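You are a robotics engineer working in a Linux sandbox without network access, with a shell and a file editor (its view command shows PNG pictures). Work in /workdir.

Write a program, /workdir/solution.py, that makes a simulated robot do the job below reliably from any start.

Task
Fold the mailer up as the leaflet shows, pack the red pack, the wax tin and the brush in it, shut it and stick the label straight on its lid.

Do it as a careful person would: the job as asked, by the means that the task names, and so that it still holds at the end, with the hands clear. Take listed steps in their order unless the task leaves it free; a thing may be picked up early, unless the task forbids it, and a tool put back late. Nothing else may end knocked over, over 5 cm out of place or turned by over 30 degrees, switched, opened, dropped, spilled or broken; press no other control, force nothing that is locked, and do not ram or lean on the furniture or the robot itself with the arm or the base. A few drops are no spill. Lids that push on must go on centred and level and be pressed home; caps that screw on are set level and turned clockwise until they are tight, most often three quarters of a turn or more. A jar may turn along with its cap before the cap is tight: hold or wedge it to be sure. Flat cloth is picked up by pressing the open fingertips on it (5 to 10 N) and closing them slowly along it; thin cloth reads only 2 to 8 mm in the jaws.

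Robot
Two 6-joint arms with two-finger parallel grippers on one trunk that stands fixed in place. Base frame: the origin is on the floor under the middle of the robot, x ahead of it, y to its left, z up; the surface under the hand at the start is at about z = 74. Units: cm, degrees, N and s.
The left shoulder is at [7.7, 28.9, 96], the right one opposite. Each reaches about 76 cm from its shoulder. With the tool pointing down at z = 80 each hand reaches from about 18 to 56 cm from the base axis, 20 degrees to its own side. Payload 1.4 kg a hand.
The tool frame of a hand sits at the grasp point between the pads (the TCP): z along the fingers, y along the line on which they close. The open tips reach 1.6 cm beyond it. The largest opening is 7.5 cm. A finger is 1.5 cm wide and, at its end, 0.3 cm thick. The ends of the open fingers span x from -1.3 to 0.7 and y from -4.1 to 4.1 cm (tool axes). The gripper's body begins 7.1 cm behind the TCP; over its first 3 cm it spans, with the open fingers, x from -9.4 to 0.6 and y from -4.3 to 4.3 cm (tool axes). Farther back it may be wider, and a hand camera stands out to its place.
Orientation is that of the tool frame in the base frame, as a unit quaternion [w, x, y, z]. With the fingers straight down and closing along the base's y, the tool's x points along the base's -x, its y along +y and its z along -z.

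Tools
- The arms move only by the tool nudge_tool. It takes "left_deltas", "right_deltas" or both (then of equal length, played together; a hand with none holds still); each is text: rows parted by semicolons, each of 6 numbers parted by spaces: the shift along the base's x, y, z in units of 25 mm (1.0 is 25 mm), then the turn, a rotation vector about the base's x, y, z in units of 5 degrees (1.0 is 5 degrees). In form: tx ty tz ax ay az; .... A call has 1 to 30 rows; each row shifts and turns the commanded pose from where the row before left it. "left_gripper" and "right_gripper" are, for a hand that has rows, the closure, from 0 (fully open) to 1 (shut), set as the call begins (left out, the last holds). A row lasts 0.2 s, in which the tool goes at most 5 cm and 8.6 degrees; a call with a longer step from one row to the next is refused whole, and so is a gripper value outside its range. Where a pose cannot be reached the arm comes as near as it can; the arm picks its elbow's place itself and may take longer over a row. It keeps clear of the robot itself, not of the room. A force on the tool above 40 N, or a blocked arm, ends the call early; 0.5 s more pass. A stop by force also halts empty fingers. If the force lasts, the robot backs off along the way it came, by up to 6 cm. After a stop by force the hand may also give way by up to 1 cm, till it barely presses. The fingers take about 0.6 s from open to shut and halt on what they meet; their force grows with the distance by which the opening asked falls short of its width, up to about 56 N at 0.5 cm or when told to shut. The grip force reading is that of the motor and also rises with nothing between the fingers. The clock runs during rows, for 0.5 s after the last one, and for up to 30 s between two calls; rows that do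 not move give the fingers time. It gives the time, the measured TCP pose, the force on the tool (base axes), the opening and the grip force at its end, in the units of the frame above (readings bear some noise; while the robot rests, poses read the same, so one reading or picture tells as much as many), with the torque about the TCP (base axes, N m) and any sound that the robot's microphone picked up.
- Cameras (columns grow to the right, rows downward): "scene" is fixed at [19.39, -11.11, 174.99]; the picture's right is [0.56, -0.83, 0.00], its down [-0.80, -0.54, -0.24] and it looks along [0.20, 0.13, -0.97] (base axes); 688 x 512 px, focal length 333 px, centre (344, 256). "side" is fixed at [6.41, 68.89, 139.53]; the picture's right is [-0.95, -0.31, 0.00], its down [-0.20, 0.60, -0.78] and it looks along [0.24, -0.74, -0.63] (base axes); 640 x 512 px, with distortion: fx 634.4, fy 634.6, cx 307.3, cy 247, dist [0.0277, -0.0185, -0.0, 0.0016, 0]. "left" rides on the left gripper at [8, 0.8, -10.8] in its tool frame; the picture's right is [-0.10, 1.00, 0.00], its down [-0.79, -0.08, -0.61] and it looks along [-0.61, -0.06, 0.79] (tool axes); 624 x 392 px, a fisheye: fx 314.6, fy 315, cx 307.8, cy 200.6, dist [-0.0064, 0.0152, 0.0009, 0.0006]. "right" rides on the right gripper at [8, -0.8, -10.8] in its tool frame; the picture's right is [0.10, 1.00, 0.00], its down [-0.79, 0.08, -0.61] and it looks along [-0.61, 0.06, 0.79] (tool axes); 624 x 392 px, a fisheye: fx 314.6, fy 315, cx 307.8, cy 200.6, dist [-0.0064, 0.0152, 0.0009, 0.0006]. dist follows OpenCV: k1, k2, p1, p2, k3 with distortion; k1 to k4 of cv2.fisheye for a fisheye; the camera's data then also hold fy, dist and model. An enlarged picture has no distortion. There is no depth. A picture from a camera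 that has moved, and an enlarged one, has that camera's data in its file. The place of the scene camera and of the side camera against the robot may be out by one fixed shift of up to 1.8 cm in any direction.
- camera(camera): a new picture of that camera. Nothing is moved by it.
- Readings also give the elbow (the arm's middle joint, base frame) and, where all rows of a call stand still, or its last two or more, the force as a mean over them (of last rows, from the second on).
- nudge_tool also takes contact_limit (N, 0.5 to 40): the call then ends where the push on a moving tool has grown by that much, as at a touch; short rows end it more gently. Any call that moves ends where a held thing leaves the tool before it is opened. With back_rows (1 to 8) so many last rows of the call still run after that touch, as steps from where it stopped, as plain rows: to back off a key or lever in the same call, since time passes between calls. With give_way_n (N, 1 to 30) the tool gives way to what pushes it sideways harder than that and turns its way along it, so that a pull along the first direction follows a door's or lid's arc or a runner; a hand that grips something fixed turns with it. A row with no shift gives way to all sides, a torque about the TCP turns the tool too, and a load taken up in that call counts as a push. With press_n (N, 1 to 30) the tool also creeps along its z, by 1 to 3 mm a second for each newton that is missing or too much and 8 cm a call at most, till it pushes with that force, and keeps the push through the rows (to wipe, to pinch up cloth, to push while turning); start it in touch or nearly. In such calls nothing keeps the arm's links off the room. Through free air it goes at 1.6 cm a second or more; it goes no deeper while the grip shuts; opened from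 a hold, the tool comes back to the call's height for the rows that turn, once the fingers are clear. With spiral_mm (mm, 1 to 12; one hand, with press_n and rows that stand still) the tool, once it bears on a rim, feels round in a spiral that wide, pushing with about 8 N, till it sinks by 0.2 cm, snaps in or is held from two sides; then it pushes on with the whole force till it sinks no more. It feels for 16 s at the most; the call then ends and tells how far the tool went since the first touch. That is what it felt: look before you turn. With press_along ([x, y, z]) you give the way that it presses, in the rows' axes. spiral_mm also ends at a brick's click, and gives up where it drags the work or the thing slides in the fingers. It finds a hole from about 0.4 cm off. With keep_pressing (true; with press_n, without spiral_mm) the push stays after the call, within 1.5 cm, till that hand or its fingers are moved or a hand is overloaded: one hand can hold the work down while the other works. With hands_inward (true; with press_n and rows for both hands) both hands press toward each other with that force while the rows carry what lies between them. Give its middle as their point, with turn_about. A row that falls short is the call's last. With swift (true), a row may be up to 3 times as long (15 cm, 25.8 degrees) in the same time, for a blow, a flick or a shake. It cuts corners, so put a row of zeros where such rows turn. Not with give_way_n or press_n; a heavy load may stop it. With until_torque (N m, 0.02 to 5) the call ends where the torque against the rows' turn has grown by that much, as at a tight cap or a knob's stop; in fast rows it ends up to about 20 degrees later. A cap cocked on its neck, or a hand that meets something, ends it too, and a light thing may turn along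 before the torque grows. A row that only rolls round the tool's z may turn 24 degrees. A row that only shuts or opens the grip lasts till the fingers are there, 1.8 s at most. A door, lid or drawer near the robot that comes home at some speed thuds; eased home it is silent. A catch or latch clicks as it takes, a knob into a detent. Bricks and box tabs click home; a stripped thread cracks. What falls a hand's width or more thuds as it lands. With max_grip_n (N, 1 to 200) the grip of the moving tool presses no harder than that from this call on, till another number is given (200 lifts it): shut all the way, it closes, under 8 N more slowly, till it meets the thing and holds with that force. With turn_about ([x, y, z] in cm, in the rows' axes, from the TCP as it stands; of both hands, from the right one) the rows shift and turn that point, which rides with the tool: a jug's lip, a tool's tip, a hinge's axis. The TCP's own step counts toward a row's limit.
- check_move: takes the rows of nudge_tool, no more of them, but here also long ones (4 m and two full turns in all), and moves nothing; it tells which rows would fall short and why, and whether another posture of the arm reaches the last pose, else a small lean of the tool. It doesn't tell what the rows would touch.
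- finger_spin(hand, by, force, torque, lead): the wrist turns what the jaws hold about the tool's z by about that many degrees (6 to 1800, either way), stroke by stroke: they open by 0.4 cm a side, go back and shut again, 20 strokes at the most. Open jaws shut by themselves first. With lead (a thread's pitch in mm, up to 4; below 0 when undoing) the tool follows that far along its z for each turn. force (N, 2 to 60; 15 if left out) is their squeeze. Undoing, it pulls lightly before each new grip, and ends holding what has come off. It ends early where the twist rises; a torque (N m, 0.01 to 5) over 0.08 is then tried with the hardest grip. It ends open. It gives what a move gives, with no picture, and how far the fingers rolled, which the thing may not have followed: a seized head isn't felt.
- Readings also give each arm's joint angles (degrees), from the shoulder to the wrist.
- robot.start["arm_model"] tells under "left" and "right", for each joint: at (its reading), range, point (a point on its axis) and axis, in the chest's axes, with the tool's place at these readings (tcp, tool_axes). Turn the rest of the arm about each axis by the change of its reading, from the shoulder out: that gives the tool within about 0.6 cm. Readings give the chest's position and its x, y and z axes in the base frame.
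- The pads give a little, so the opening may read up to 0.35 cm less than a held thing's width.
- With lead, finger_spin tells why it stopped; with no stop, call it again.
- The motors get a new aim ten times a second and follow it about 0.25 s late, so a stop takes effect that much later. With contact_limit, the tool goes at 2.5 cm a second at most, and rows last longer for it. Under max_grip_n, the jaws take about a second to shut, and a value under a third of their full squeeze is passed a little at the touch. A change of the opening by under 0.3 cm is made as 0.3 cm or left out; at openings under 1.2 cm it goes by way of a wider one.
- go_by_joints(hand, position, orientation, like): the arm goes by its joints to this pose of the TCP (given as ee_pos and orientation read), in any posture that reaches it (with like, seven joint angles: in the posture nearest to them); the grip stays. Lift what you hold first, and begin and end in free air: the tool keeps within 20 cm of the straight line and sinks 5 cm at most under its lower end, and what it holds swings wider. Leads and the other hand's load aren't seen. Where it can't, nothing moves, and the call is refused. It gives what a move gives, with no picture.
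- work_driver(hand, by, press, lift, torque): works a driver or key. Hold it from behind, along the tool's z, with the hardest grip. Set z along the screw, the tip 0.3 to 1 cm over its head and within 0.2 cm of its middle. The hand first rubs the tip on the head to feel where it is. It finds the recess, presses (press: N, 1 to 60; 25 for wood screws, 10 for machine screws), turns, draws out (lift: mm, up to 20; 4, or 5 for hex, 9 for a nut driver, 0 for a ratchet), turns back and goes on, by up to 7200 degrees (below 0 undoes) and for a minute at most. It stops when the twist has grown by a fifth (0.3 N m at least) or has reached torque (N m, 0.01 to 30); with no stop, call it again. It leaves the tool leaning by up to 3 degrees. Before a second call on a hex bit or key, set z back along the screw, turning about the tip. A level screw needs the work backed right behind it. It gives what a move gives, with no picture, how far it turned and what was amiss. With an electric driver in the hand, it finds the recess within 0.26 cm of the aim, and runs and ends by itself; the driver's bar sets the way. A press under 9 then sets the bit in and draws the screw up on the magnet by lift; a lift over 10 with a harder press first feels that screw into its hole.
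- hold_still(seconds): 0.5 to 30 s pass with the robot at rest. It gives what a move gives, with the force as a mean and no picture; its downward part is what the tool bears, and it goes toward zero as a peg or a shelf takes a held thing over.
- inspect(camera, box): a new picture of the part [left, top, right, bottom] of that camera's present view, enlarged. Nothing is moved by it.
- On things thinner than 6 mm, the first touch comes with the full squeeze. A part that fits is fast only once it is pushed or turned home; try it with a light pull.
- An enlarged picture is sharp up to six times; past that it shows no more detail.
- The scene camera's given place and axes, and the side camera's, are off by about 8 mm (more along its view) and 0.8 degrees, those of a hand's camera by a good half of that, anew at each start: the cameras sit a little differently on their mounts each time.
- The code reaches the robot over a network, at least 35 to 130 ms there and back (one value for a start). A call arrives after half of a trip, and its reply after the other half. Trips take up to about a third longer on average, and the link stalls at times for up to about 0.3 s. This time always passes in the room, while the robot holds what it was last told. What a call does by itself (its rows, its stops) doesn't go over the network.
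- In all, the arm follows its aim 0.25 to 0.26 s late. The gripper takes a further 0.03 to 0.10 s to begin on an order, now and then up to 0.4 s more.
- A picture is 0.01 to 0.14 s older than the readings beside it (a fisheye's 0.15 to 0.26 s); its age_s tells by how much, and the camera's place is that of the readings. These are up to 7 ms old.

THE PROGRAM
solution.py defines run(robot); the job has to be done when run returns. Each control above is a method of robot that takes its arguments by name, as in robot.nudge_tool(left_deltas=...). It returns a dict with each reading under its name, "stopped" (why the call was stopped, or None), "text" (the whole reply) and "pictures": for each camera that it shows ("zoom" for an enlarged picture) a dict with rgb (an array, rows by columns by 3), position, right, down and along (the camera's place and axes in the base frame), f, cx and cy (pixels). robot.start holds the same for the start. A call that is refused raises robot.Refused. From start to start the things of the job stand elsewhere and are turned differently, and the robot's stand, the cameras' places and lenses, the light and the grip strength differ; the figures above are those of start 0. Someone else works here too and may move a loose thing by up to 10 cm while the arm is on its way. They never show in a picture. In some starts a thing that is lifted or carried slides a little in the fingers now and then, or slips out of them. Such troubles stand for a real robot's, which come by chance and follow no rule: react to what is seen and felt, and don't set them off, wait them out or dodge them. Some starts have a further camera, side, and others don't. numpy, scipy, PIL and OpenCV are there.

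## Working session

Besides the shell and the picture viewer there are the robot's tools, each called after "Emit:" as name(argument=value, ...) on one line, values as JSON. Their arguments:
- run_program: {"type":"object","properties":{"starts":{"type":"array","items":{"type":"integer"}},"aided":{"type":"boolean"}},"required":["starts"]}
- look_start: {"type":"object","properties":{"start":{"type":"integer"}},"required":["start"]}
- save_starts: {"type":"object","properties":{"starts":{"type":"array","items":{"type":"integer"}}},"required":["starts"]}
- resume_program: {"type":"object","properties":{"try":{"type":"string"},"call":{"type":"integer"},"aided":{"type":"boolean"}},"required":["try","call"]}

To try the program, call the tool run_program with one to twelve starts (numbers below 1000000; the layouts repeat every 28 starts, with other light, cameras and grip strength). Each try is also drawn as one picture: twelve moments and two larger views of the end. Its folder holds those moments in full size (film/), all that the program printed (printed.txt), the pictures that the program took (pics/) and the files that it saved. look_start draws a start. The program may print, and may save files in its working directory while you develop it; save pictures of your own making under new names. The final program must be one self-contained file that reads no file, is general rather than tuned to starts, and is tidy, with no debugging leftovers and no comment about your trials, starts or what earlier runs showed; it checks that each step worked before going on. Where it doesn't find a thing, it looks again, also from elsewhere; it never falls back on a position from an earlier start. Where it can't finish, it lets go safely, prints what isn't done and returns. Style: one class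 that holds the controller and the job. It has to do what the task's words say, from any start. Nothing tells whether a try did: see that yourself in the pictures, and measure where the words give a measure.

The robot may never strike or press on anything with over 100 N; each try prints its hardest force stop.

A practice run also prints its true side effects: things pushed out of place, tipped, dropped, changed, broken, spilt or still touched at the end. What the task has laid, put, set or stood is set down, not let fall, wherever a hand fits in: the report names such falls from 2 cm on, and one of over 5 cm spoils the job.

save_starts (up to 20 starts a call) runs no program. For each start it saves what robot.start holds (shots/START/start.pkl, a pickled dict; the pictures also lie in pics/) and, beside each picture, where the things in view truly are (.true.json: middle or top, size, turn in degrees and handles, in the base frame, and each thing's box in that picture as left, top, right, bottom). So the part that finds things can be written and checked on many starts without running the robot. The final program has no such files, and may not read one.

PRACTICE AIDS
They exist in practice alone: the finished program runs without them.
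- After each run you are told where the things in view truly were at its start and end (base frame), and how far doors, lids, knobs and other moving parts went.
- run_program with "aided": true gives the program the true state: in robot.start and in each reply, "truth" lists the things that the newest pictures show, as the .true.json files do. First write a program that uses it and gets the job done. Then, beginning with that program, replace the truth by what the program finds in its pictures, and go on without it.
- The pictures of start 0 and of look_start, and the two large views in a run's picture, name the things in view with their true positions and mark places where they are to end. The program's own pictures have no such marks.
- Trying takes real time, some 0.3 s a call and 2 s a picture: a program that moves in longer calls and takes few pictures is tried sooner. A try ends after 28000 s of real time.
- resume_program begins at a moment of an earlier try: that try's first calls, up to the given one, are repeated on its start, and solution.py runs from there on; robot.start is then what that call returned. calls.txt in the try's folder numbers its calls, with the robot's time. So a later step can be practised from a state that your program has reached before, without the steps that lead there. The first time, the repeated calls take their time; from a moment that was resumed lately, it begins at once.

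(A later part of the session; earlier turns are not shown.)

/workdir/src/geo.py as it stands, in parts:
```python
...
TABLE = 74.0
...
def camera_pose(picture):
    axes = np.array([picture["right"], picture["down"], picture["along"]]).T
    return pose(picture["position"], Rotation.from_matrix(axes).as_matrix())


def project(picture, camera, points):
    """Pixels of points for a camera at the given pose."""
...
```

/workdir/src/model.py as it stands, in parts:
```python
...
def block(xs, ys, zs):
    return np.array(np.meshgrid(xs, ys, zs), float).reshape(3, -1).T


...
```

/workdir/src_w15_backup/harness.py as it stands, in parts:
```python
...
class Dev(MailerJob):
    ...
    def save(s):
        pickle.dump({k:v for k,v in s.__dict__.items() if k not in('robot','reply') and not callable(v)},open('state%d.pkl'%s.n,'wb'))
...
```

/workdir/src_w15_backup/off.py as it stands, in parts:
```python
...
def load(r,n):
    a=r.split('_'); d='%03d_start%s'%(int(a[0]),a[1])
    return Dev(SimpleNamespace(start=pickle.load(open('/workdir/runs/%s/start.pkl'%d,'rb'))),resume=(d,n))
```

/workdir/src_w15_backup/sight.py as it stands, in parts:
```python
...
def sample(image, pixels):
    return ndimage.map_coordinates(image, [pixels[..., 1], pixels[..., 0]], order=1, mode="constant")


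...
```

View /workdir/tmp/a.png

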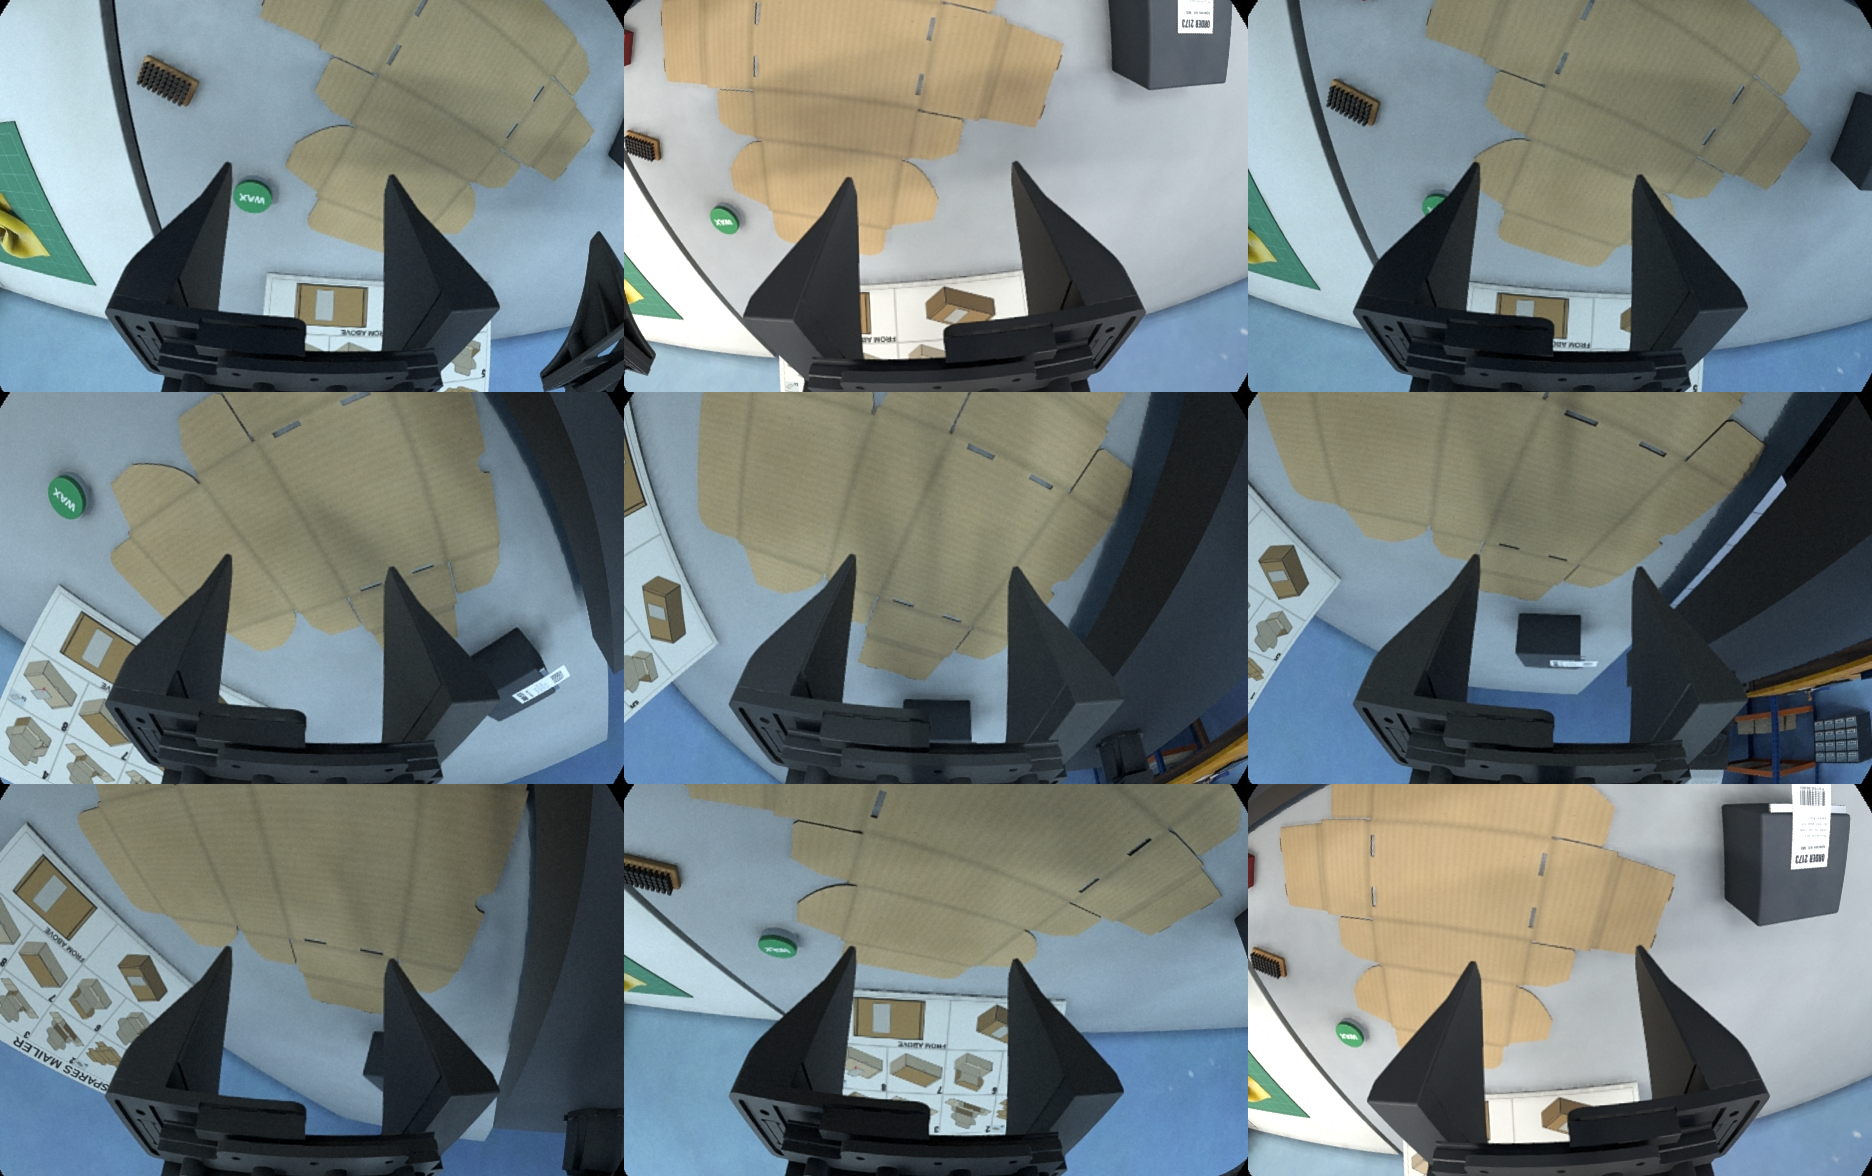

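Emit:
save_starts(starts=[300,301,302,303,304,305,306,307,308,309,310,311,312,313,314,315,316,317,318,319])

```text
shots/300: start.pkl, pics/000_scene.true.json, pics/000_right.true.json, pics/000_left.true.json, pics/000_side.true.json
shots/301: start.pkl, pics/000_scene.true.json, pics/000_right.true.json, pics/000_left.true.json, pics/000_side.true.json
shots/302: start.pkl, pics/000_scene.true.json, pics/000_right.true.json, pics/000_left.true.json, pics/000_side.true.json
shots/303: start.pkl, pics/000_scene.true.json, pics/000_right.true.json, pics/000_left.true.json, pics/000_side.true.json
shots/304: start.pkl, pics/000_scene.true.json, pics/000_right.true.json, pics/000_left.true.json, pics/000_side.true.json
shots/305: start.pkl, pics/000_scene.true.json, pics/000_right.true.json, pics/000_left.true.json, pics/000_side.true.json
shots/306: start.pkl, pics/000_scene.true.json, pics/000_right.true.json, pics/000_left.true.json, pics/000_side.true.json
shots/307: start.pkl, pics/000_scene.true.json, pics/000_right.true.json, pics/000_left.true.json, pics/000_side.true.json
shots/308: start.pkl, pics/000_scene.true.json, pics/000_right.true.json, pics/000_left.true.json, pics/000_side.true.json
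shots/309: start.pkl, pics/000_scene.true.json, pics/000_right.true.json, pics/000_left.true.json, pics/000_side.true.json
shots/310: start.pkl, pics/000_scene.true.json, pics/000_right.true.json, pics/000_left.true.json, pics/000_side.true.json
shots/311: start.pkl, pics/000_scene.true.json, pics/000_right.true.json, pics/000_left.true.json, pics/000_side.true.json
shots/312: start.pkl, pics/000_scene.true.json, pics/000_right.true.json, pics/000_left.true.json, pics/000_side.true.json
shots/313: start.pkl, pics/000_scene.true.json, pics/000_right.true.json, pics/000_left.true.json, pics/000_side.true.json
shots/314: start.pkl, pics/000_scene.true.json, pics/000_right.true.json, pics/000_left.true.json, pics/000_side.true.json
shots/315: start.pkl, pics/000_scene.true.json, pics/000_right.true.json, pics/000_left.true.json, pics/000_side.true.json
shots/316: start.pkl, pics/000_scene.true.json, pics/000_right.true.json, pics/000_left.true.json, pics/000_side.true.json
shots/317: start.pkl, pics/000_scene.true.json, pics/000_right.true.json, pics/000_left.true.json, pics/000_side.true.json
shots/318: start.pkl, pics/000_scene.true.json, pics/000_right.true.json, pics/000_left.true.json, pics/000_side.true.json
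shots/319: start.pkl, pics/000_scene.true.json, pics/000_right.true.json, pics/000_left.true.json, pics/000_side.true.json
```

```bash
cd /workdir; ls shots | tr '\n' ' '; cat src/plan.py
```

```text
0 1 10 11 12 13 14 15 16 17 18 19 2 20 21 22 23 24 25 26 27 3 300 301 302 303 304 305 306 307 308 309 310 311 312 313 314 315 316 317 318 319 4 5 6 7 8 9 
    # Making room, and packing

    def mailer_points(self, box):
        return carry(box, np.vstack([carry(panel_frame(name, self.folds), panel_points(name)) for name in PANELS]))

    def stage_poses(self, stage, box):
        for names, u, v, z, *angles in STAGES[stage][1]:
            for arm in map(self.arms.get, names):
                rotation = lean(arm, *angles)
                yield arm, box @ pose(vec(u, arm.side * v, z) - rotation @ TIP, rotation)

    def choose_place(self, stage):
        """The least cost and its place for the mailer at a stage: clear of what must stay, and in easy reach of both arms."""
        fixed = np.vstack([carry(self.things["label feeder"], np.vstack([solid_points("label feeder"), LABEL_END])), CHEST]
                          + [carry(self.things["leaflet"], solid_points("leaflet") + (0, side, 0)) for side in (-20, 20)])
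        tree, card, best = KDTree(fixed), self.mailer_points(np.eye(4))[::3], (np.inf, None)
        places = np.vstack([place_of(self.box), block(np.arange(27, 44), np.arange(-26, 13), np.arange(-20, 31, 10))])
        costs = (places - STAGES[stage][0]) ** 2 @ vec(0.15, 0.04, 0.015)
        costs[0] -= 2
        for index in np.argsort(costs):
            cost, box = costs[index], on_table(*places[index])
            if cost >= best[0]:
                break
            poses = list(self.stage_poses(stage, box))
            margin = 1.8 if index else 0.3
            if tree.query(carry(box, card), distance_upper_bound=2)[0].min() < margin:
                continue
            if any(clearance(arm.side, tool, 2, fixed) < 0.7 * margin for arm, tool in poses):
                continue
            for arm, tool in poses:
                angles = self.postures(arm, tool, 0.15) if cost < best[0] else None
                cost += np.inf if angles is None else 0.04 * max(0, angles[2] - 144) ** 2
            if cost < best[0]:
                best = cost, places[index]
        return best

    def make_room(self, stage):
        """Choose the mailer's place for a stage and set aside the items that would be in the way."""
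        _, place = self.choose_place(stage)
        if place is None:
            raise Trouble("there is no room to work on the %s" % stage)
        swept = [self.mailer_points(on_table(*stop)) for stop in np.linspace(place_of(self.box), place, 6)]
        swept = np.vstack(swept + [hand_corners(arm.side, tool, 4) for arm, tool in self.stage_poses(stage, on_table(*place))])
        swept = swept[swept[:, 2] < TABLE + 4]
        tree = KDTree(swept[:, :2])
        ahead = [name for name in ITEMS if name in self.things and tree.query(carry(self.things[name], SOLIDS[name])[:, :2])[0].min() < 1.8]
        for name in sorted(ahead, key=lambda name: self.things[name][0, 3]):
            with suppress(Trouble):
                self.carry_item(name, partial(self.spare_places, name, swept))
        return place

    def spare_places(self, name, *taken):
        """Free places on the table for an item, the handiest first."""
        others = [carry(frame, solid_points(other)) for other, frame in self.things.items() if other != name]
        taken = np.vstack([*taken, *others, self.mailer_points(self.box), CHEST])
        spots = GRID[::4, ::4][ndimage.minimum_filter(self.bare, 17)[::4, ::4]][:, :2]
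        gaps, distances = KDTree(taken[:, :2]).query(spots)[0], np.linalg.norm(spots - self.right.points[0, :2], axis=1)
        costs = np.linalg.norm(spots - (53, -36), axis=1) + 15 * np.maximum(0, 7.5 - gaps)
        spots = [spots[index] for index in np.argsort(costs) if gaps[index] > 5.8 and 20 < distances[index] < 64]
        return [on_table(*spot, heading_of(spot - self.right.points[0, :2])) for spot in spots[:30] + spots[30:210:6]]

    def choose_grasp(self, name, targets, pitches):
        """A hold on an item with which the right arm can take it up and set it on one of the targets."""
        arm, frame = self.right, self.things[name]
        width, obstacles = min(7.5, 2 * SOLIDS[name][:, 1].max() + 2.8), self.obstacles(arm, name)
        for shift, skew in product((0, 1.7, -1.7), (0, 18, -18)) if pitches is PITCHES else [(0, 0)]:
            options = []
            for spin, pitch, roll in block(skew + np.arange(0, 360, 30 if name == "wax tin" else 180), pitches, (0, -12, 12)):
                rotation = lean(arm, 0, pitch, roll)
                grasp = tip_at((0, 0, 0), rotation, (-0.25, 0, 1.1))
                grasp[2, 3] += 0.1 - carry(grasp, block((-1, 0.5), (-width / 2, width / 2), 1.6))[:, 2].min()
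                tool = frame @ pose((shift, 0, 0), turn((0, 0, spin))) @ grasp
                gap = clearance(arm.side, tool, width, CHEST)
                angles = self.postures(arm, tool, 0.08) if gap > 0.8 else None
                if angles is not None and room(arm, angles, width, obstacles[obstacles[:, 0] > 16]) > 0:
                    options.append((abs(roll) + abs(pitch - 30) / 5 + abs(angles[5]) / 20 + max(0, angles[2] - 135) + 15 / gap, tool, grasp))
            for _, tool, grasp in sorted(options, key=lambda option: option[0])[:6]:
                for target in targets:
                    if self.postures(arm, target @ grasp, 0.08) is not None and self.reaches(arm, pose(4.6 * UP) @ target @ grasp, width):
                        return tool, target, grasp, width
        return None

    def packed(self, name):
        return self.folds["left outer wall"] > 80 and np.all(np.abs(inverse(self.box) @ self.things[name])[:2, 3] < (5, 8.5))

    def set_down(self, arm, tool, height=4.6, aside=0.0):
        """Lower a held item from a height; just above the floor it may shift `aside` to nudge its neighbour over."""
        shift = self.box[:3, 1] * aside
        self.travel(arm, pose(height * UP) @ tool, extra=0.4, within=0.2)
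        self.go(arm, pose(UP) @ tool, 6)
        self.go(arm, [pose(0.7 * UP) @ tool, pose(shift + 0.7 * UP) @ tool, pose(shift + 0.1 * UP) @ tool], 3)

    def carry_item(self, name, targets, pitches=PITCHES, height=4.6, aside=0.0):
        """Take an item up and set it down on one of `targets()`, by way of a spare place if no one hold suits both."""
        arm, size = self.right, 2 * SOLIDS[name][:, 1].max()
        for _ in range(8):
            self.locate(name)
            if self.packed(name):
                return
            direct = self.choose_grasp(name, targets(), pitches)
            plan = direct or self.choose_grasp(name, self.spare_places(name), PITCHES)
            if plan is None:
                break
            tool, target, grasp, width = plan
            try:
                self.travel(arm, pose(UP) @ tool @ pose(-2.5 * UP), width, max_grip_n=200, within=0.2)
                if self.has_moved(name):
                    continue
                self.go(arm, pose(0.4 * UP) @ tool, 5, rest=0)
                self.go(arm, pose(-0.3 * UP) @ tool, 3, 3)
                self.log('table', (self.where(arm) - tool)[:3, 3].round(1))
                self.relax(arm)
                self.jaws(arm, 0, 14 if name == "red pack" else 28)
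                self.held(arm, size - 0.7, size + 0.35)
                del self.things[name]
                self.go(arm, pose(1.5 * UP) @ tool @ pose(-3.5 * UP), 8)
                if direct and pitches is not PITCHES:
                    with suppress(Trouble):
                        self.travel(arm, self.box @ pose((0, -19, 4.6)) @ grasp, extra=0.4)
                    self.held(arm, size - 0.9, size + 0.6)
                self.set_down(arm, target @ grasp, *((height, aside) if direct else ()))
                self.held(arm, size - 0.9, size + 0.6)
                self.things[name] = target
            except Trouble:
                direct = None
                if name not in self.things and arm.width > 1:
                    self.set_down(arm, tool)
            self.jaws(arm, arm.width + 0.55)
            self.rise(arm, height)
            if direct:
                return
        raise Trouble("the %s could not be moved" % name)

    def put_in(self, name, v, aside):
        self.stand_by(self.right)
        self.retry(partial(self.look, "lid"))
        self.park(self.left)
        self.carry_item(name, lambda: [self.box @ pose((0.3, v, CARD))], (32, 38), 8, aside)

    def pack(self):
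        def draw_near():
            if not np.allclose(self.make_room("lid"), place_of(self.box)):
                self.take_side("lid")
                self.let_go(self.right, 3.5, 3, 5)
                self.overlook()

        self.retry(draw_near)
        for name, v, aside in zip(ITEMS, (4.6, -1.8, -5.3), (0, 1.4, 0)):
            self.retry(partial(self.put_in, name, v, aside))
            del self.things[name]
```

```bash
cd /workdir/runs/142_start220; ls pics/*.png | tail -90 | tr '\n' ' '; wc -l calls.txt; grep -n "max_grip_n" calls.txt | tail -40 | cut -c1-90; head -3 calls.txt | cut -c1-200
```

```text
pics/672_zoom.png pics/673_left.png pics/674_right.png pics/681_zoom.png pics/682_left.png pics/683_right.png pics/714_zoom.png pics/715_left.png pics/716_right.png pics/721_zoom.png pics/722_left.png pics/723_right.png pics/725_zoom.png pics/726_left.png pics/727_right.png pics/730_right.png pics/732_right.png pics/749_zoom.png pics/750_left.png pics/751_right.png pics/754_right.png pics/756_right.png pics/773_zoom.png pics/774_left.png pics/775_right.png pics/778_right.png pics/780_right.png pics/782_right.png pics/784_right.png pics/786_right.png pics/788_right.png pics/790_right.png pics/792_scene.png pics/794_right.png pics/796_right.png pics/798_right.png pics/800_right.png pics/802_right.png pics/805_right.png pics/807_scene.png pics/809_right.png pics/811_right.png pics/813_right.png pics/815_right.png pics/817_right.png pics/819_right.png pics/821_scene.png pics/823_right.png pics/825_right.png pics/827_right.png pics/829_right.png pics/831_right.png pics/833_right.png pics/835_scene.png pics/844_zoom.png pics/845_left.png pics/846_right.png pics/848_zoom.png pics/849_left.png pics/850_right.png pics/853_right.png pics/855_right.png pics/857_right.png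 pics/859_right.png pics/861_right.png pics/863_right.png pics/865_scene.png pics/867_right.png pics/869_right.png pics/871_right.png pics/873_right.png pics/875_right.png pics/877_right.png pics/879_scene.png pics/881_right.png pics/883_right.png pics/885_right.png pics/887_right.png pics/889_right.png pics/892_right.png pics/894_scene.png pics/896_right.png pics/905_zoom.png pics/906_left.png pics/907_right.png pics/909_zoom.png pics/910_left.png pics/911_right.png pics/914_right.png pics/916_right.png 867 calls.txt
1 3.6 s nudge_tool
2 6.9 s nudge_tool
3 7.0 s camera
```

```bash
cd /workdir; cat > src/v3.py <<'E'
import sys,glob
from PIL import Image, ImageDraw
a=sys.argv[1].split('_'); d=glob.glob('/workdir/runs/%03d_start%s'%(int(a[0]),a[1]))[0]
n=int(sys.argv[2]); k=float(sys.argv[3]); fs=[glob.glob(d+'/pics/%03d_*.png'%int(x))[0] for x in sys.argv[4:]]
w,h=int(624*k),int(392*k)
W=Image.new('RGB',(w*n,h*((len(fs)+n-1)//n)))
for i,f in enumerate(fs):
    m=Image.open(f).convert('RGB'); m.thumbnail((w,h)); ImageDraw.Draw(m).text((5,5),f.split('/')[-1],fill=(255,255,0)); W.paste(m,(w*(i%n),h*(i//n)))
W.save('/workdir/tmp/a.png')
E
python3 src/v3.py 142_220 4 0.75 773 778 794 809 823 835 844 853 867 881 896 905 909 914 916 894
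```

```text
(no output)
```

View /workdir/tmp/a.png

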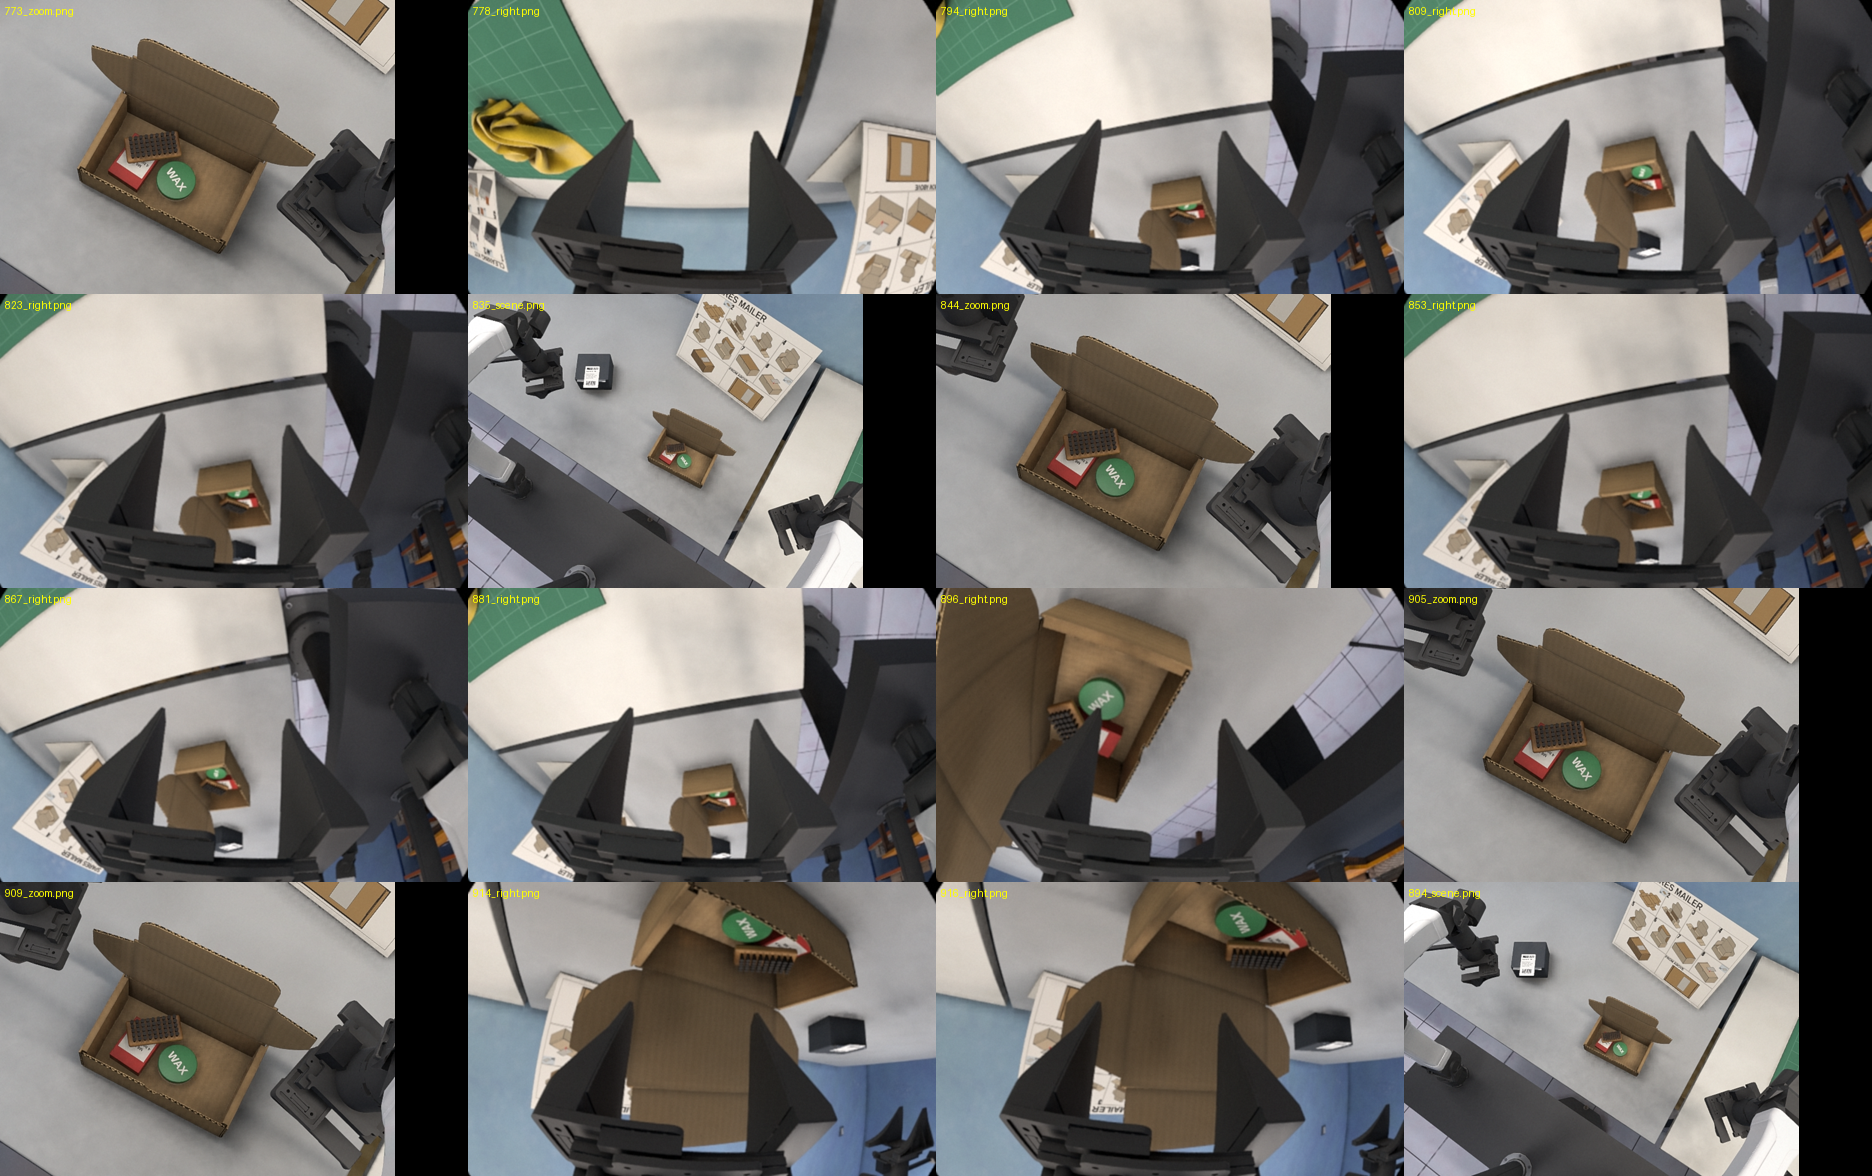

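```bash
cd /workdir; python3 src/v3.py 142_220 4 0.75 721 725 730 732 749 750 751 754 756 773 774 775; sed -n 660,740p runs/142_start220/calls.txt | tr '\n' ';'
```

```text
660 1188.4 s go_by_joints;661 1190.2 s nudge_tool;662 1192.0 s nudge_tool;663 1196.3 s nudge_tool;664 1196.4 s inspect;665 1196.6 s camera;666 1196.7 s camera;667 1198.4 s nudge_tool;668 1198.5 s inspect;669 1198.6 s camera;670 1198.7 s camera;671 1202.3 s nudge_tool;672 1206.6 s nudge_tool;673 1206.7 s camera;674 1209.5 s nudge_tool;675 1209.6 s camera;676 1211.4 s nudge_tool;677 1212.8 s nudge_tool;678 1213.6 s go_by_joints;679 1217.2 s nudge_tool;680 1219.0 s nudge_tool;681 1220.8 s nudge_tool;682 1226.0 s nudge_tool;683 1231.5 s nudge_tool;684 1232.7 s nudge_tool;685 1233.9 s nudge_tool;686 1236.2 s nudge_tool;687 1238.0 s nudge_tool;688 1239.6 s nudge_tool;689 1241.4 s nudge_tool;690 1247.5 s nudge_tool;691 1247.6 s inspect;692 1247.8 s camera;693 1247.9 s camera;694 1249.6 s nudge_tool;695 1253.8 s nudge_tool;696 1254.0 s camera;697 1257.4 s nudge_tool;698 1257.5 s camera;699 1258.9 s nudge_tool;700 1260.3 s nudge_tool;701 1261.1 s go_by_joints;702 1263.9 s nudge_tool;703 1265.8 s nudge_tool;704 1267.6 s nudge_tool;705 1270.8 s nudge_tool;706 1275.3 s nudge_tool;707 1276.5 s nudge_tool;708 1277.7 s nudge_tool;709 1279.9 s nudge_tool;710 1282.2 s nudge_tool;711 1284.0 s nudge_tool;712 1285.8 s nudge_tool;713 1291.0 s nudge_tool;714 1291.1 s inspect;715 1291.2 s camera;716 1291.3 s camera;717 1293.0 s nudge_tool;718 1297.1 s nudge_tool;719 1297.2 s camera;720 1301.5 s nudge_tool;721 1301.6 s camera;722 1305.4 s nudge_tool;723 1305.5 s camera;724 1308.8 s nudge_tool;725 1308.9 s camera;726 1311.3 s nudge_tool;727 1311.4 s camera;728 1315.1 s nudge_tool;729 1315.2 s camera;730 1319.7 s nudge_tool;731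 1319.8 s camera;732 1325.8 s nudge_tool;733 1325.8 s camera;734 1328.5 s nudge_tool;735 1328.6 s camera;736 1332.3 s nudge_tool;737 1332.4 s camera;738 1335.6 s nudge_tool;739 1335.7 s camera;740 1338.4 s nudge_tool;
```

View /workdir/tmp/a.png

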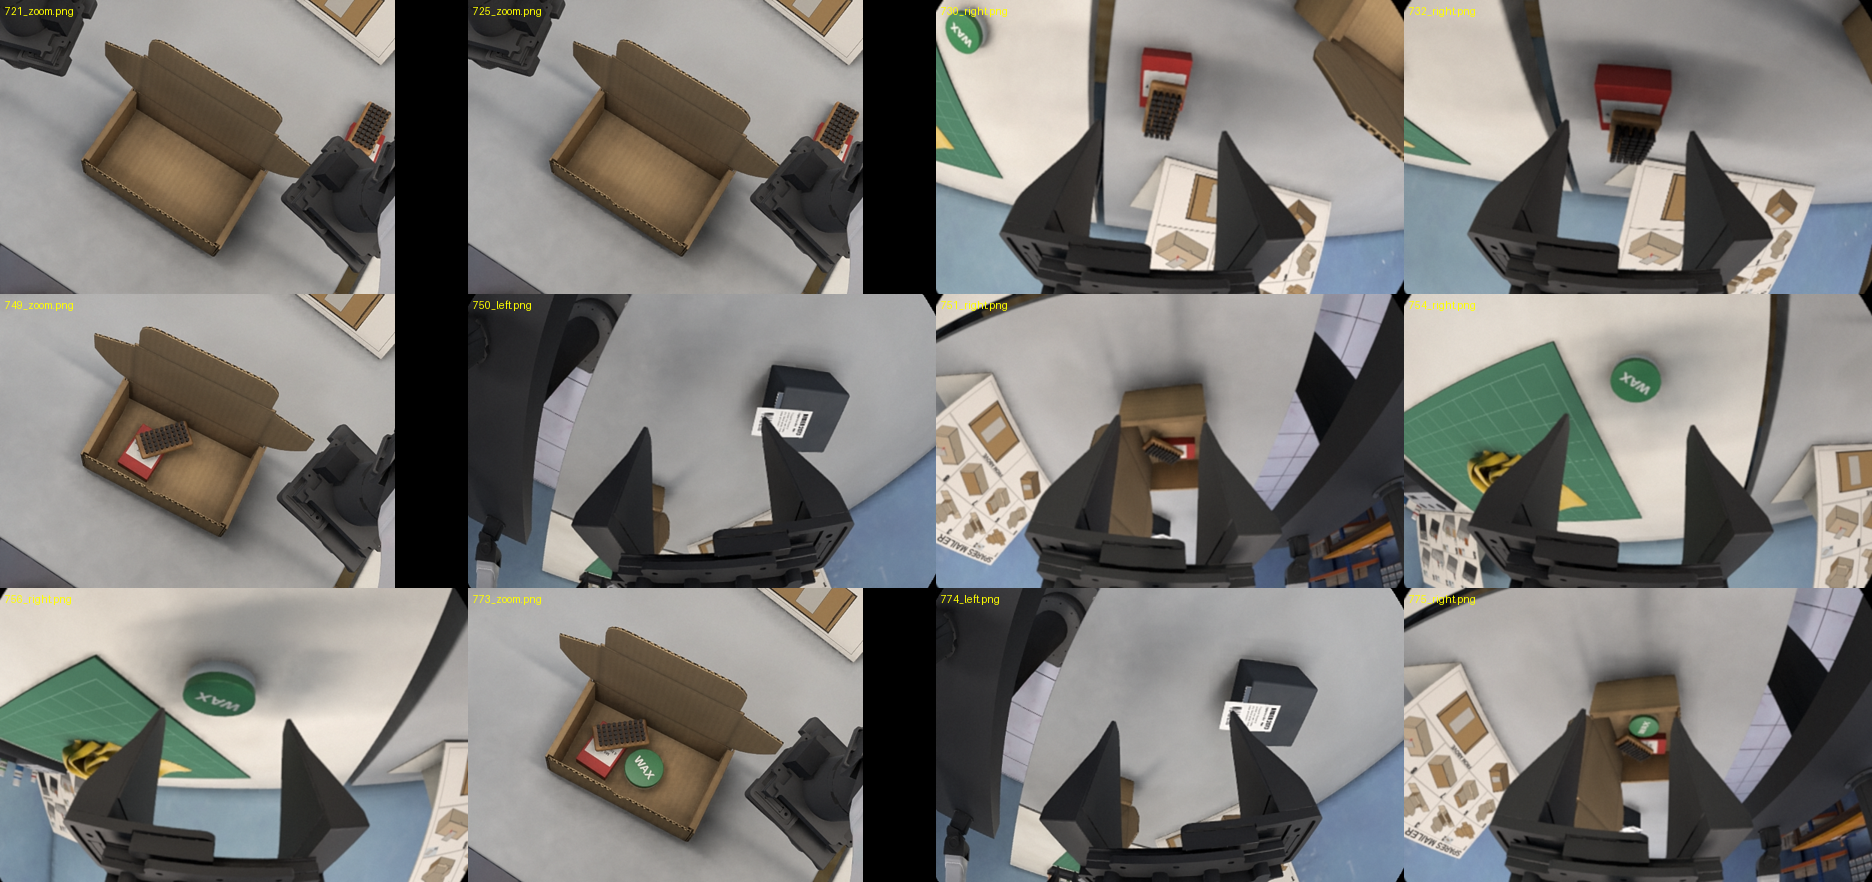

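```bash
cd /workdir/runs/142_start220; ls pics/*.png | head -142 | sed 's/pics.//; s/.png//' | tail -115 | tr '\n' ' '
```

```text
061_right 064_right 066_right 069_right 073_left 076_left 077_zoom 079_zoom 082_left 084_left 087_left 089_left 091_left 095_right 097_right 100_right 102_right 104_right 107_scene 110_left 113_right 116_right 146_zoom 147_left 148_right 164_zoom 165_left 166_right 184_zoom 185_left 186_right 201_zoom 203_left 204_right 217_zoom 218_left 219_right 222_right 225_right 242_right 247_right 250_right 255_right 285_zoom 286_left 287_right 301_zoom 302_left 303_right 322_zoom 323_left 324_right 342_zoom 343_left 344_right 362_zoom 363_left 364_right 382_zoom 383_left 384_right 411_zoom 412_left 413_right 435_zoom 436_left 437_right 460_zoom 461_left 462_right 472_zoom 473_left 474_right 491_zoom 492_left 493_right 510_zoom 511_left 512_right 514_right 516_right 520_right 539_zoom 540_left 541_right 548_zoom 549_left 550_right 560_zoom 561_left 562_right 572_zoom 573_left 574_right 583_zoom 584_left 585_right 589_zoom 590_left 591_right 601_zoom 602_left 603_right 612_zoom 613_left 614_right 623_zoom 624_left 625_right 665_zoom 666_left 667_right 672_zoom 673_left 674_right 
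```

```bash
cd /workdir; python3 src/v3.py 142_220 4 0.75 107 95 97 100 222 225 242 247 250 255 514 516 520 510 539 541; cat src/const.py
```

```text
# Where each hand looks at the blank from: ahead, outward and above its middle, then yaw, pitch and roll.
STUDY_POSES = ((0, 10, 20, 0, 0, 0), (0, 6, 15, 40, 5, 0), (2, 8, 15, 90, 5, 0), (8, 4, 13, 100, 15, 10),
               (0, 10, 13, 90, 30, 0), (-4, 14, 13, 90, 46, 0), (-4, 4, 12, 60, 25, -15), (-4, 0, 12, 20, 15, 15),
               (-1, 6, 12, 0, 30, 0), (-1, 16, 12, 0, 15, 38), (0, 8, 13, 0, 26, 22), (4, 10, 13, -20, 8, 10))
# Where each hand looks over the table from: x, distance to its own side, yaw.
SURVEY_POSES = ((32, 42, 70), (46, 38, 0), (48, 22, 70), (34, 22, 70), (40, 8, 0))
# For each stage: the best place for the mailer, and the hardest hand poses as hands, u, v outward, z, yaw, pitch, roll.
SLIDING = (HANDS, 0.5, 14.5, 0.4, 60, 22, 8)
STAGES = {
    "back ears": ((32, 0, 0), ((HANDS, 8.5, 15.9, 0.7, 0, 25, 30), (HANDS, 8, 10.5, 1, 0, 18, -36), (HANDS, 2.5, 8, 0.5, 50, 26, 8),
                               (HANDS, 8, 15.5, 0, 0, 10, 0), SLIDING)),
    "back wall": ((37, 1, 0), ((HANDS, 0, 14.5, 0.5, 80, 20, 0), (HANDS, 8.4, 9.5, 2.4, 0, -8, 0))),
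    "front": ((39, 2, 0), ((HANDS, -10.8, 11.8, 2.6, 90, 40, 0), (HANDS, -5.3, 11.4, 2.6, 90, 40, 0), (HANDS, -5.6, 4, 4, 90, 35, 0),
                           (HANDS, 3.2, 14.5, 1.5, 90, 20, 0), SLIDING)),
    "right side": ((40, 0, 0), ((HANDS, 8.4, 9.5, 2.4, 0, 8, 0), (HANDS, 5, 9.4, 3.7, 0, 52, 0), (["left"], -1.5, 9.4, 9, 0, 38, 0),
                                (["right"], 0, 24.5, 1.2, 0, 10, 42), (["right"], -2.3, 19, 7, 0, 16, 35), SLIDING)),
    "left side": ((39, -3, 0), ((["left"], 0, 24.5, 1.2, 0, 10, 42), (["left"], -2.3, 10, 2.6, 0, 18, 0), (["left"], -2.3, 19, 7, 0, 16, 35),
                                (["left"], 0, 4.4, 5, 0, 30, 18), (["right"], 0, 9.4, 4, 0, 30, 0))),
    "lid": ((38, -4, 0), ((HANDS, 5.65, 4.5, 25, 90, 35, 0), (["left"], 10, 12, 11.8, 90, 54, 0),
                          (["right"], 10, 12, 11.8, 90, 68, 0))),
    "tuck": ((41, -4, 13), ((["right"], 0.4, 6.3, 7.8, 90, 66, -77), (["left"], -1, 1.5, 7.5, 90, 36, -10))),
}
PITCHES = (-42, -33, -23, -12, -4, 5, 14, 23, 32, 42, 50)
# How steeply a hand may dip to take the label, and how far it then opens.
LABEL_DIPS = {40: 4, 50: 4, 60: 4, 68: 5.4, 75: 7.5}
```

View /workdir/tmp/a.png

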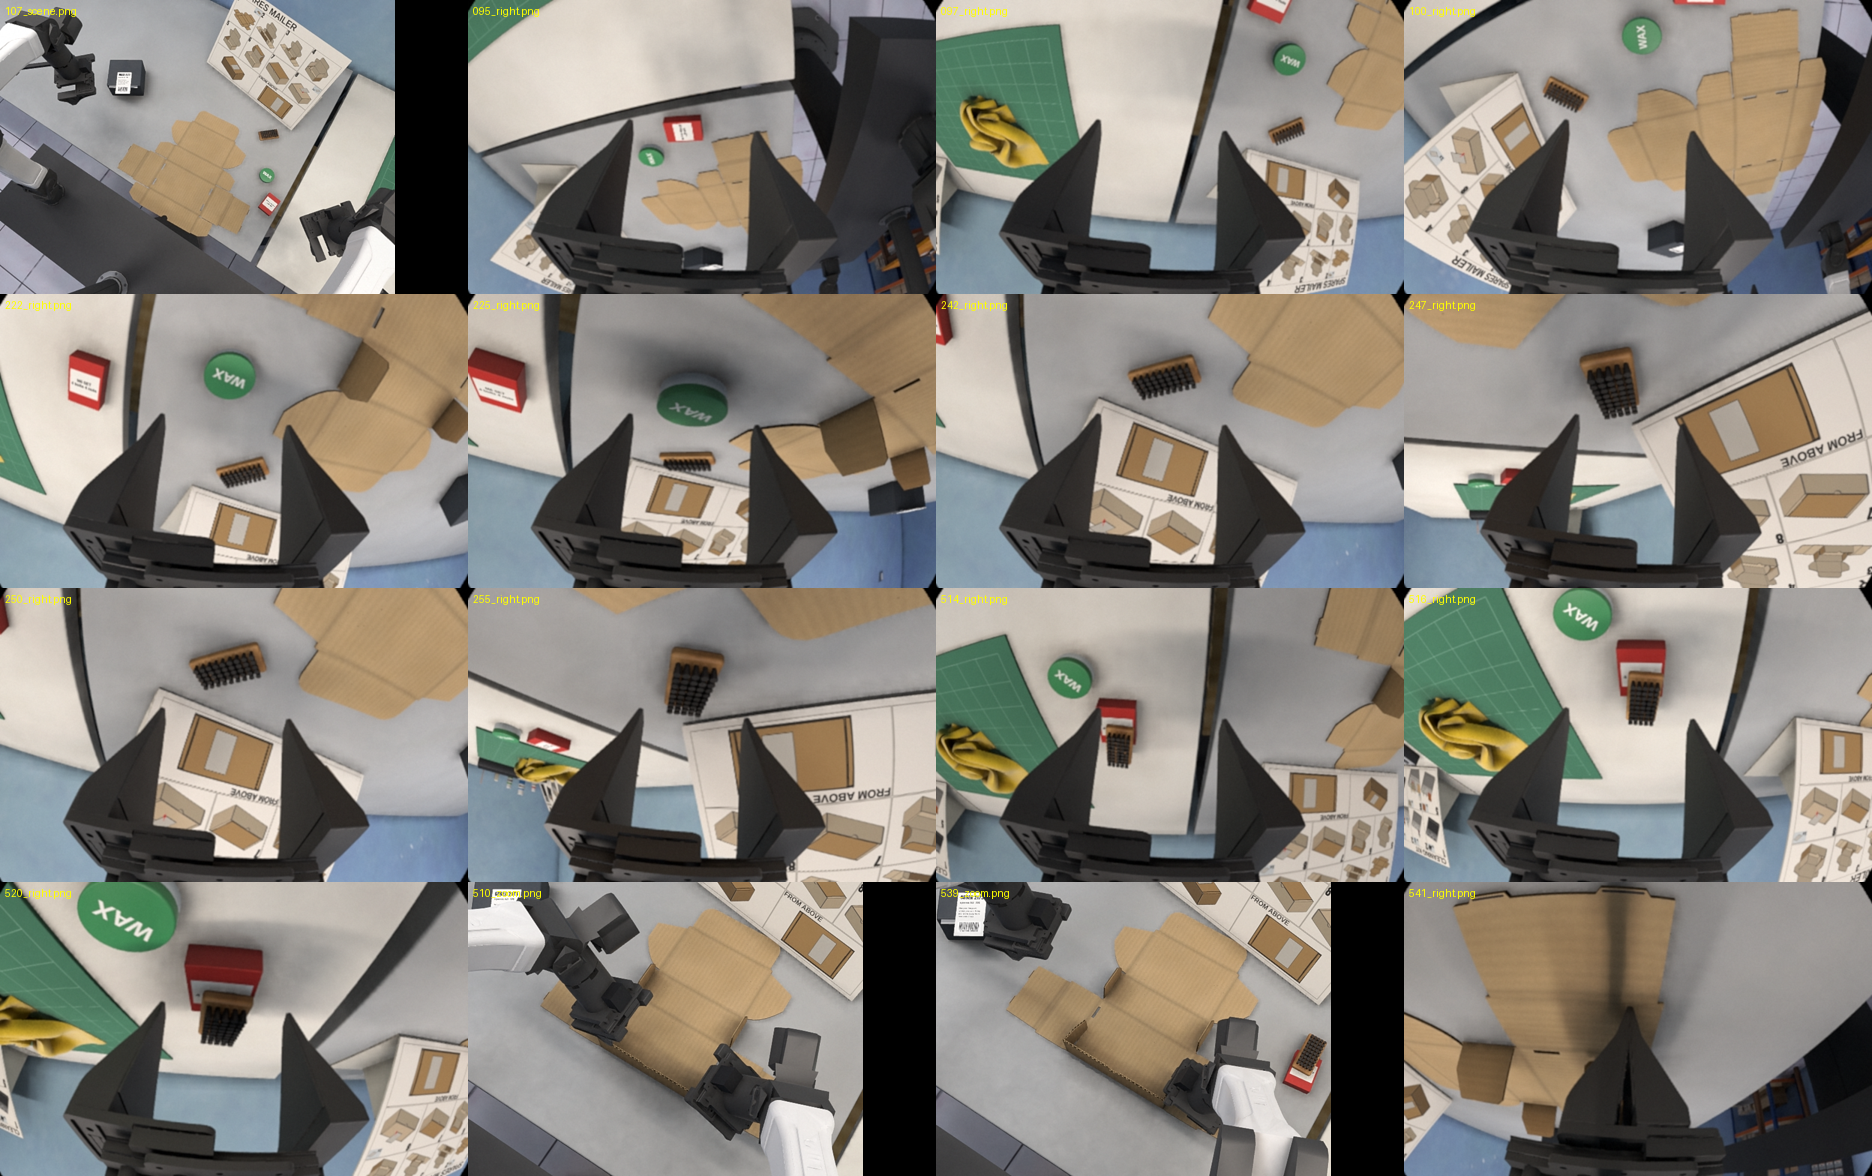

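```bash
cd /workdir/src; cat > t32.py <<'E'
from lib import *
import json,os
from PIL import Image
def pic(f):
    p=json.load(open(f[:-4]+'.json')); p['rgb']=np.array(Image.open(f).convert('RGB')); return p
def colour_cast(picture):
    points = block(np.arange(24, 58, 0.5), np.arange(-24, 40, 0.5), TABLE)
    pixels = project(picture, camera_pose(picture), points)
    colours = np.column_stack([sample(channel, pixels) for channel in cv2.split(cv2.GaussianBlur(picture["rgb"].astype(np.float32), (0, 0), 2))]) + 8
    colours = colours[colours.min(1) > 0.55 * np.percentile(colours.min(1), 90)]
    warmth = np.log(colours[:, 0] / colours[:, 2])
    sel=np.abs(warmth - np.percentile(warmth, 10)) < 0.15
    table = np.median(colours[sel], 0)
    return table, sel.mean(), np.median(colours[~sel],0)
if __name__=='__main__':
  seen={}
  for d in sorted(glob.glob('/workdir/runs/*_start*'))+glob.glob('/workdir/shots/*'):
    k=int(d.split('start')[-1].split('/')[-1])
    if os.path.exists(d+'/pics/000_left.png'): seen[k]=d
  rows=[]
  for k,d in sorted(seen.items()):
    for c,n in enumerate(('scene','left','right')):
        t,s,card=colour_cast(pic(d+'/pics/000_%s.png'%n))
        rows.append((k,c,t[1],np.log(t[0]/t[2]),np.log(t[0]*t[2]/t[1]**2),s,np.log(card[0]/card[2])-np.log(t[0]/t[2]),np.ptp(np.log(t))))
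  r=np.array(rows); print(len(r))
  for j,nm in ((2,'green'),(3,'warmth'),(4,'tint'),(5,'share'),(6,'card'),(7,'ptp')):
    o=np.argsort(r[:,j]); print(nm,np.percentile(r[:,j],[0,1,5,50,95,99,100]),[tuple(x) for x in r[o[[0,1,2,-3,-2,-1]],:2].astype(int).tolist()])
E
python3 t32.py
```

```text
324
green [124.72 134.28 143.21 172.37 201.46 220.91 239.63] [(42, 2), (0, 1), (35, 1), (24, 1), (16, 0), (46, 2)]
warmth [-0.22 -0.15 -0.12  0.    0.1   0.15  0.17] [(215, 2), (45, 1), (26, 1), (205, 1), (45, 0), (57, 0)]
tint [-0.12 -0.09 -0.07 -0.02  0.01  0.04  0.08] [(318, 0), (306, 1), (9, 1), (57, 0), (314, 0), (202, 2)]
share [0.29 0.32 0.38 0.5  0.71 0.96 0.99] [(44, 2), (212, 2), (29, 2), (223, 0), (85, 0), (205, 0)]
card [0.17 0.21 0.39 0.42 0.44 0.45 0.45] [(205, 0), (9, 0), (85, 0), (54, 0), (14, 1), (209, 1)]
ptp [0.01 0.01 0.01 0.05 0.13 0.17 0.22] [(208, 0), (85, 1), (6, 1), (26, 1), (45, 1), (215, 2)]
```

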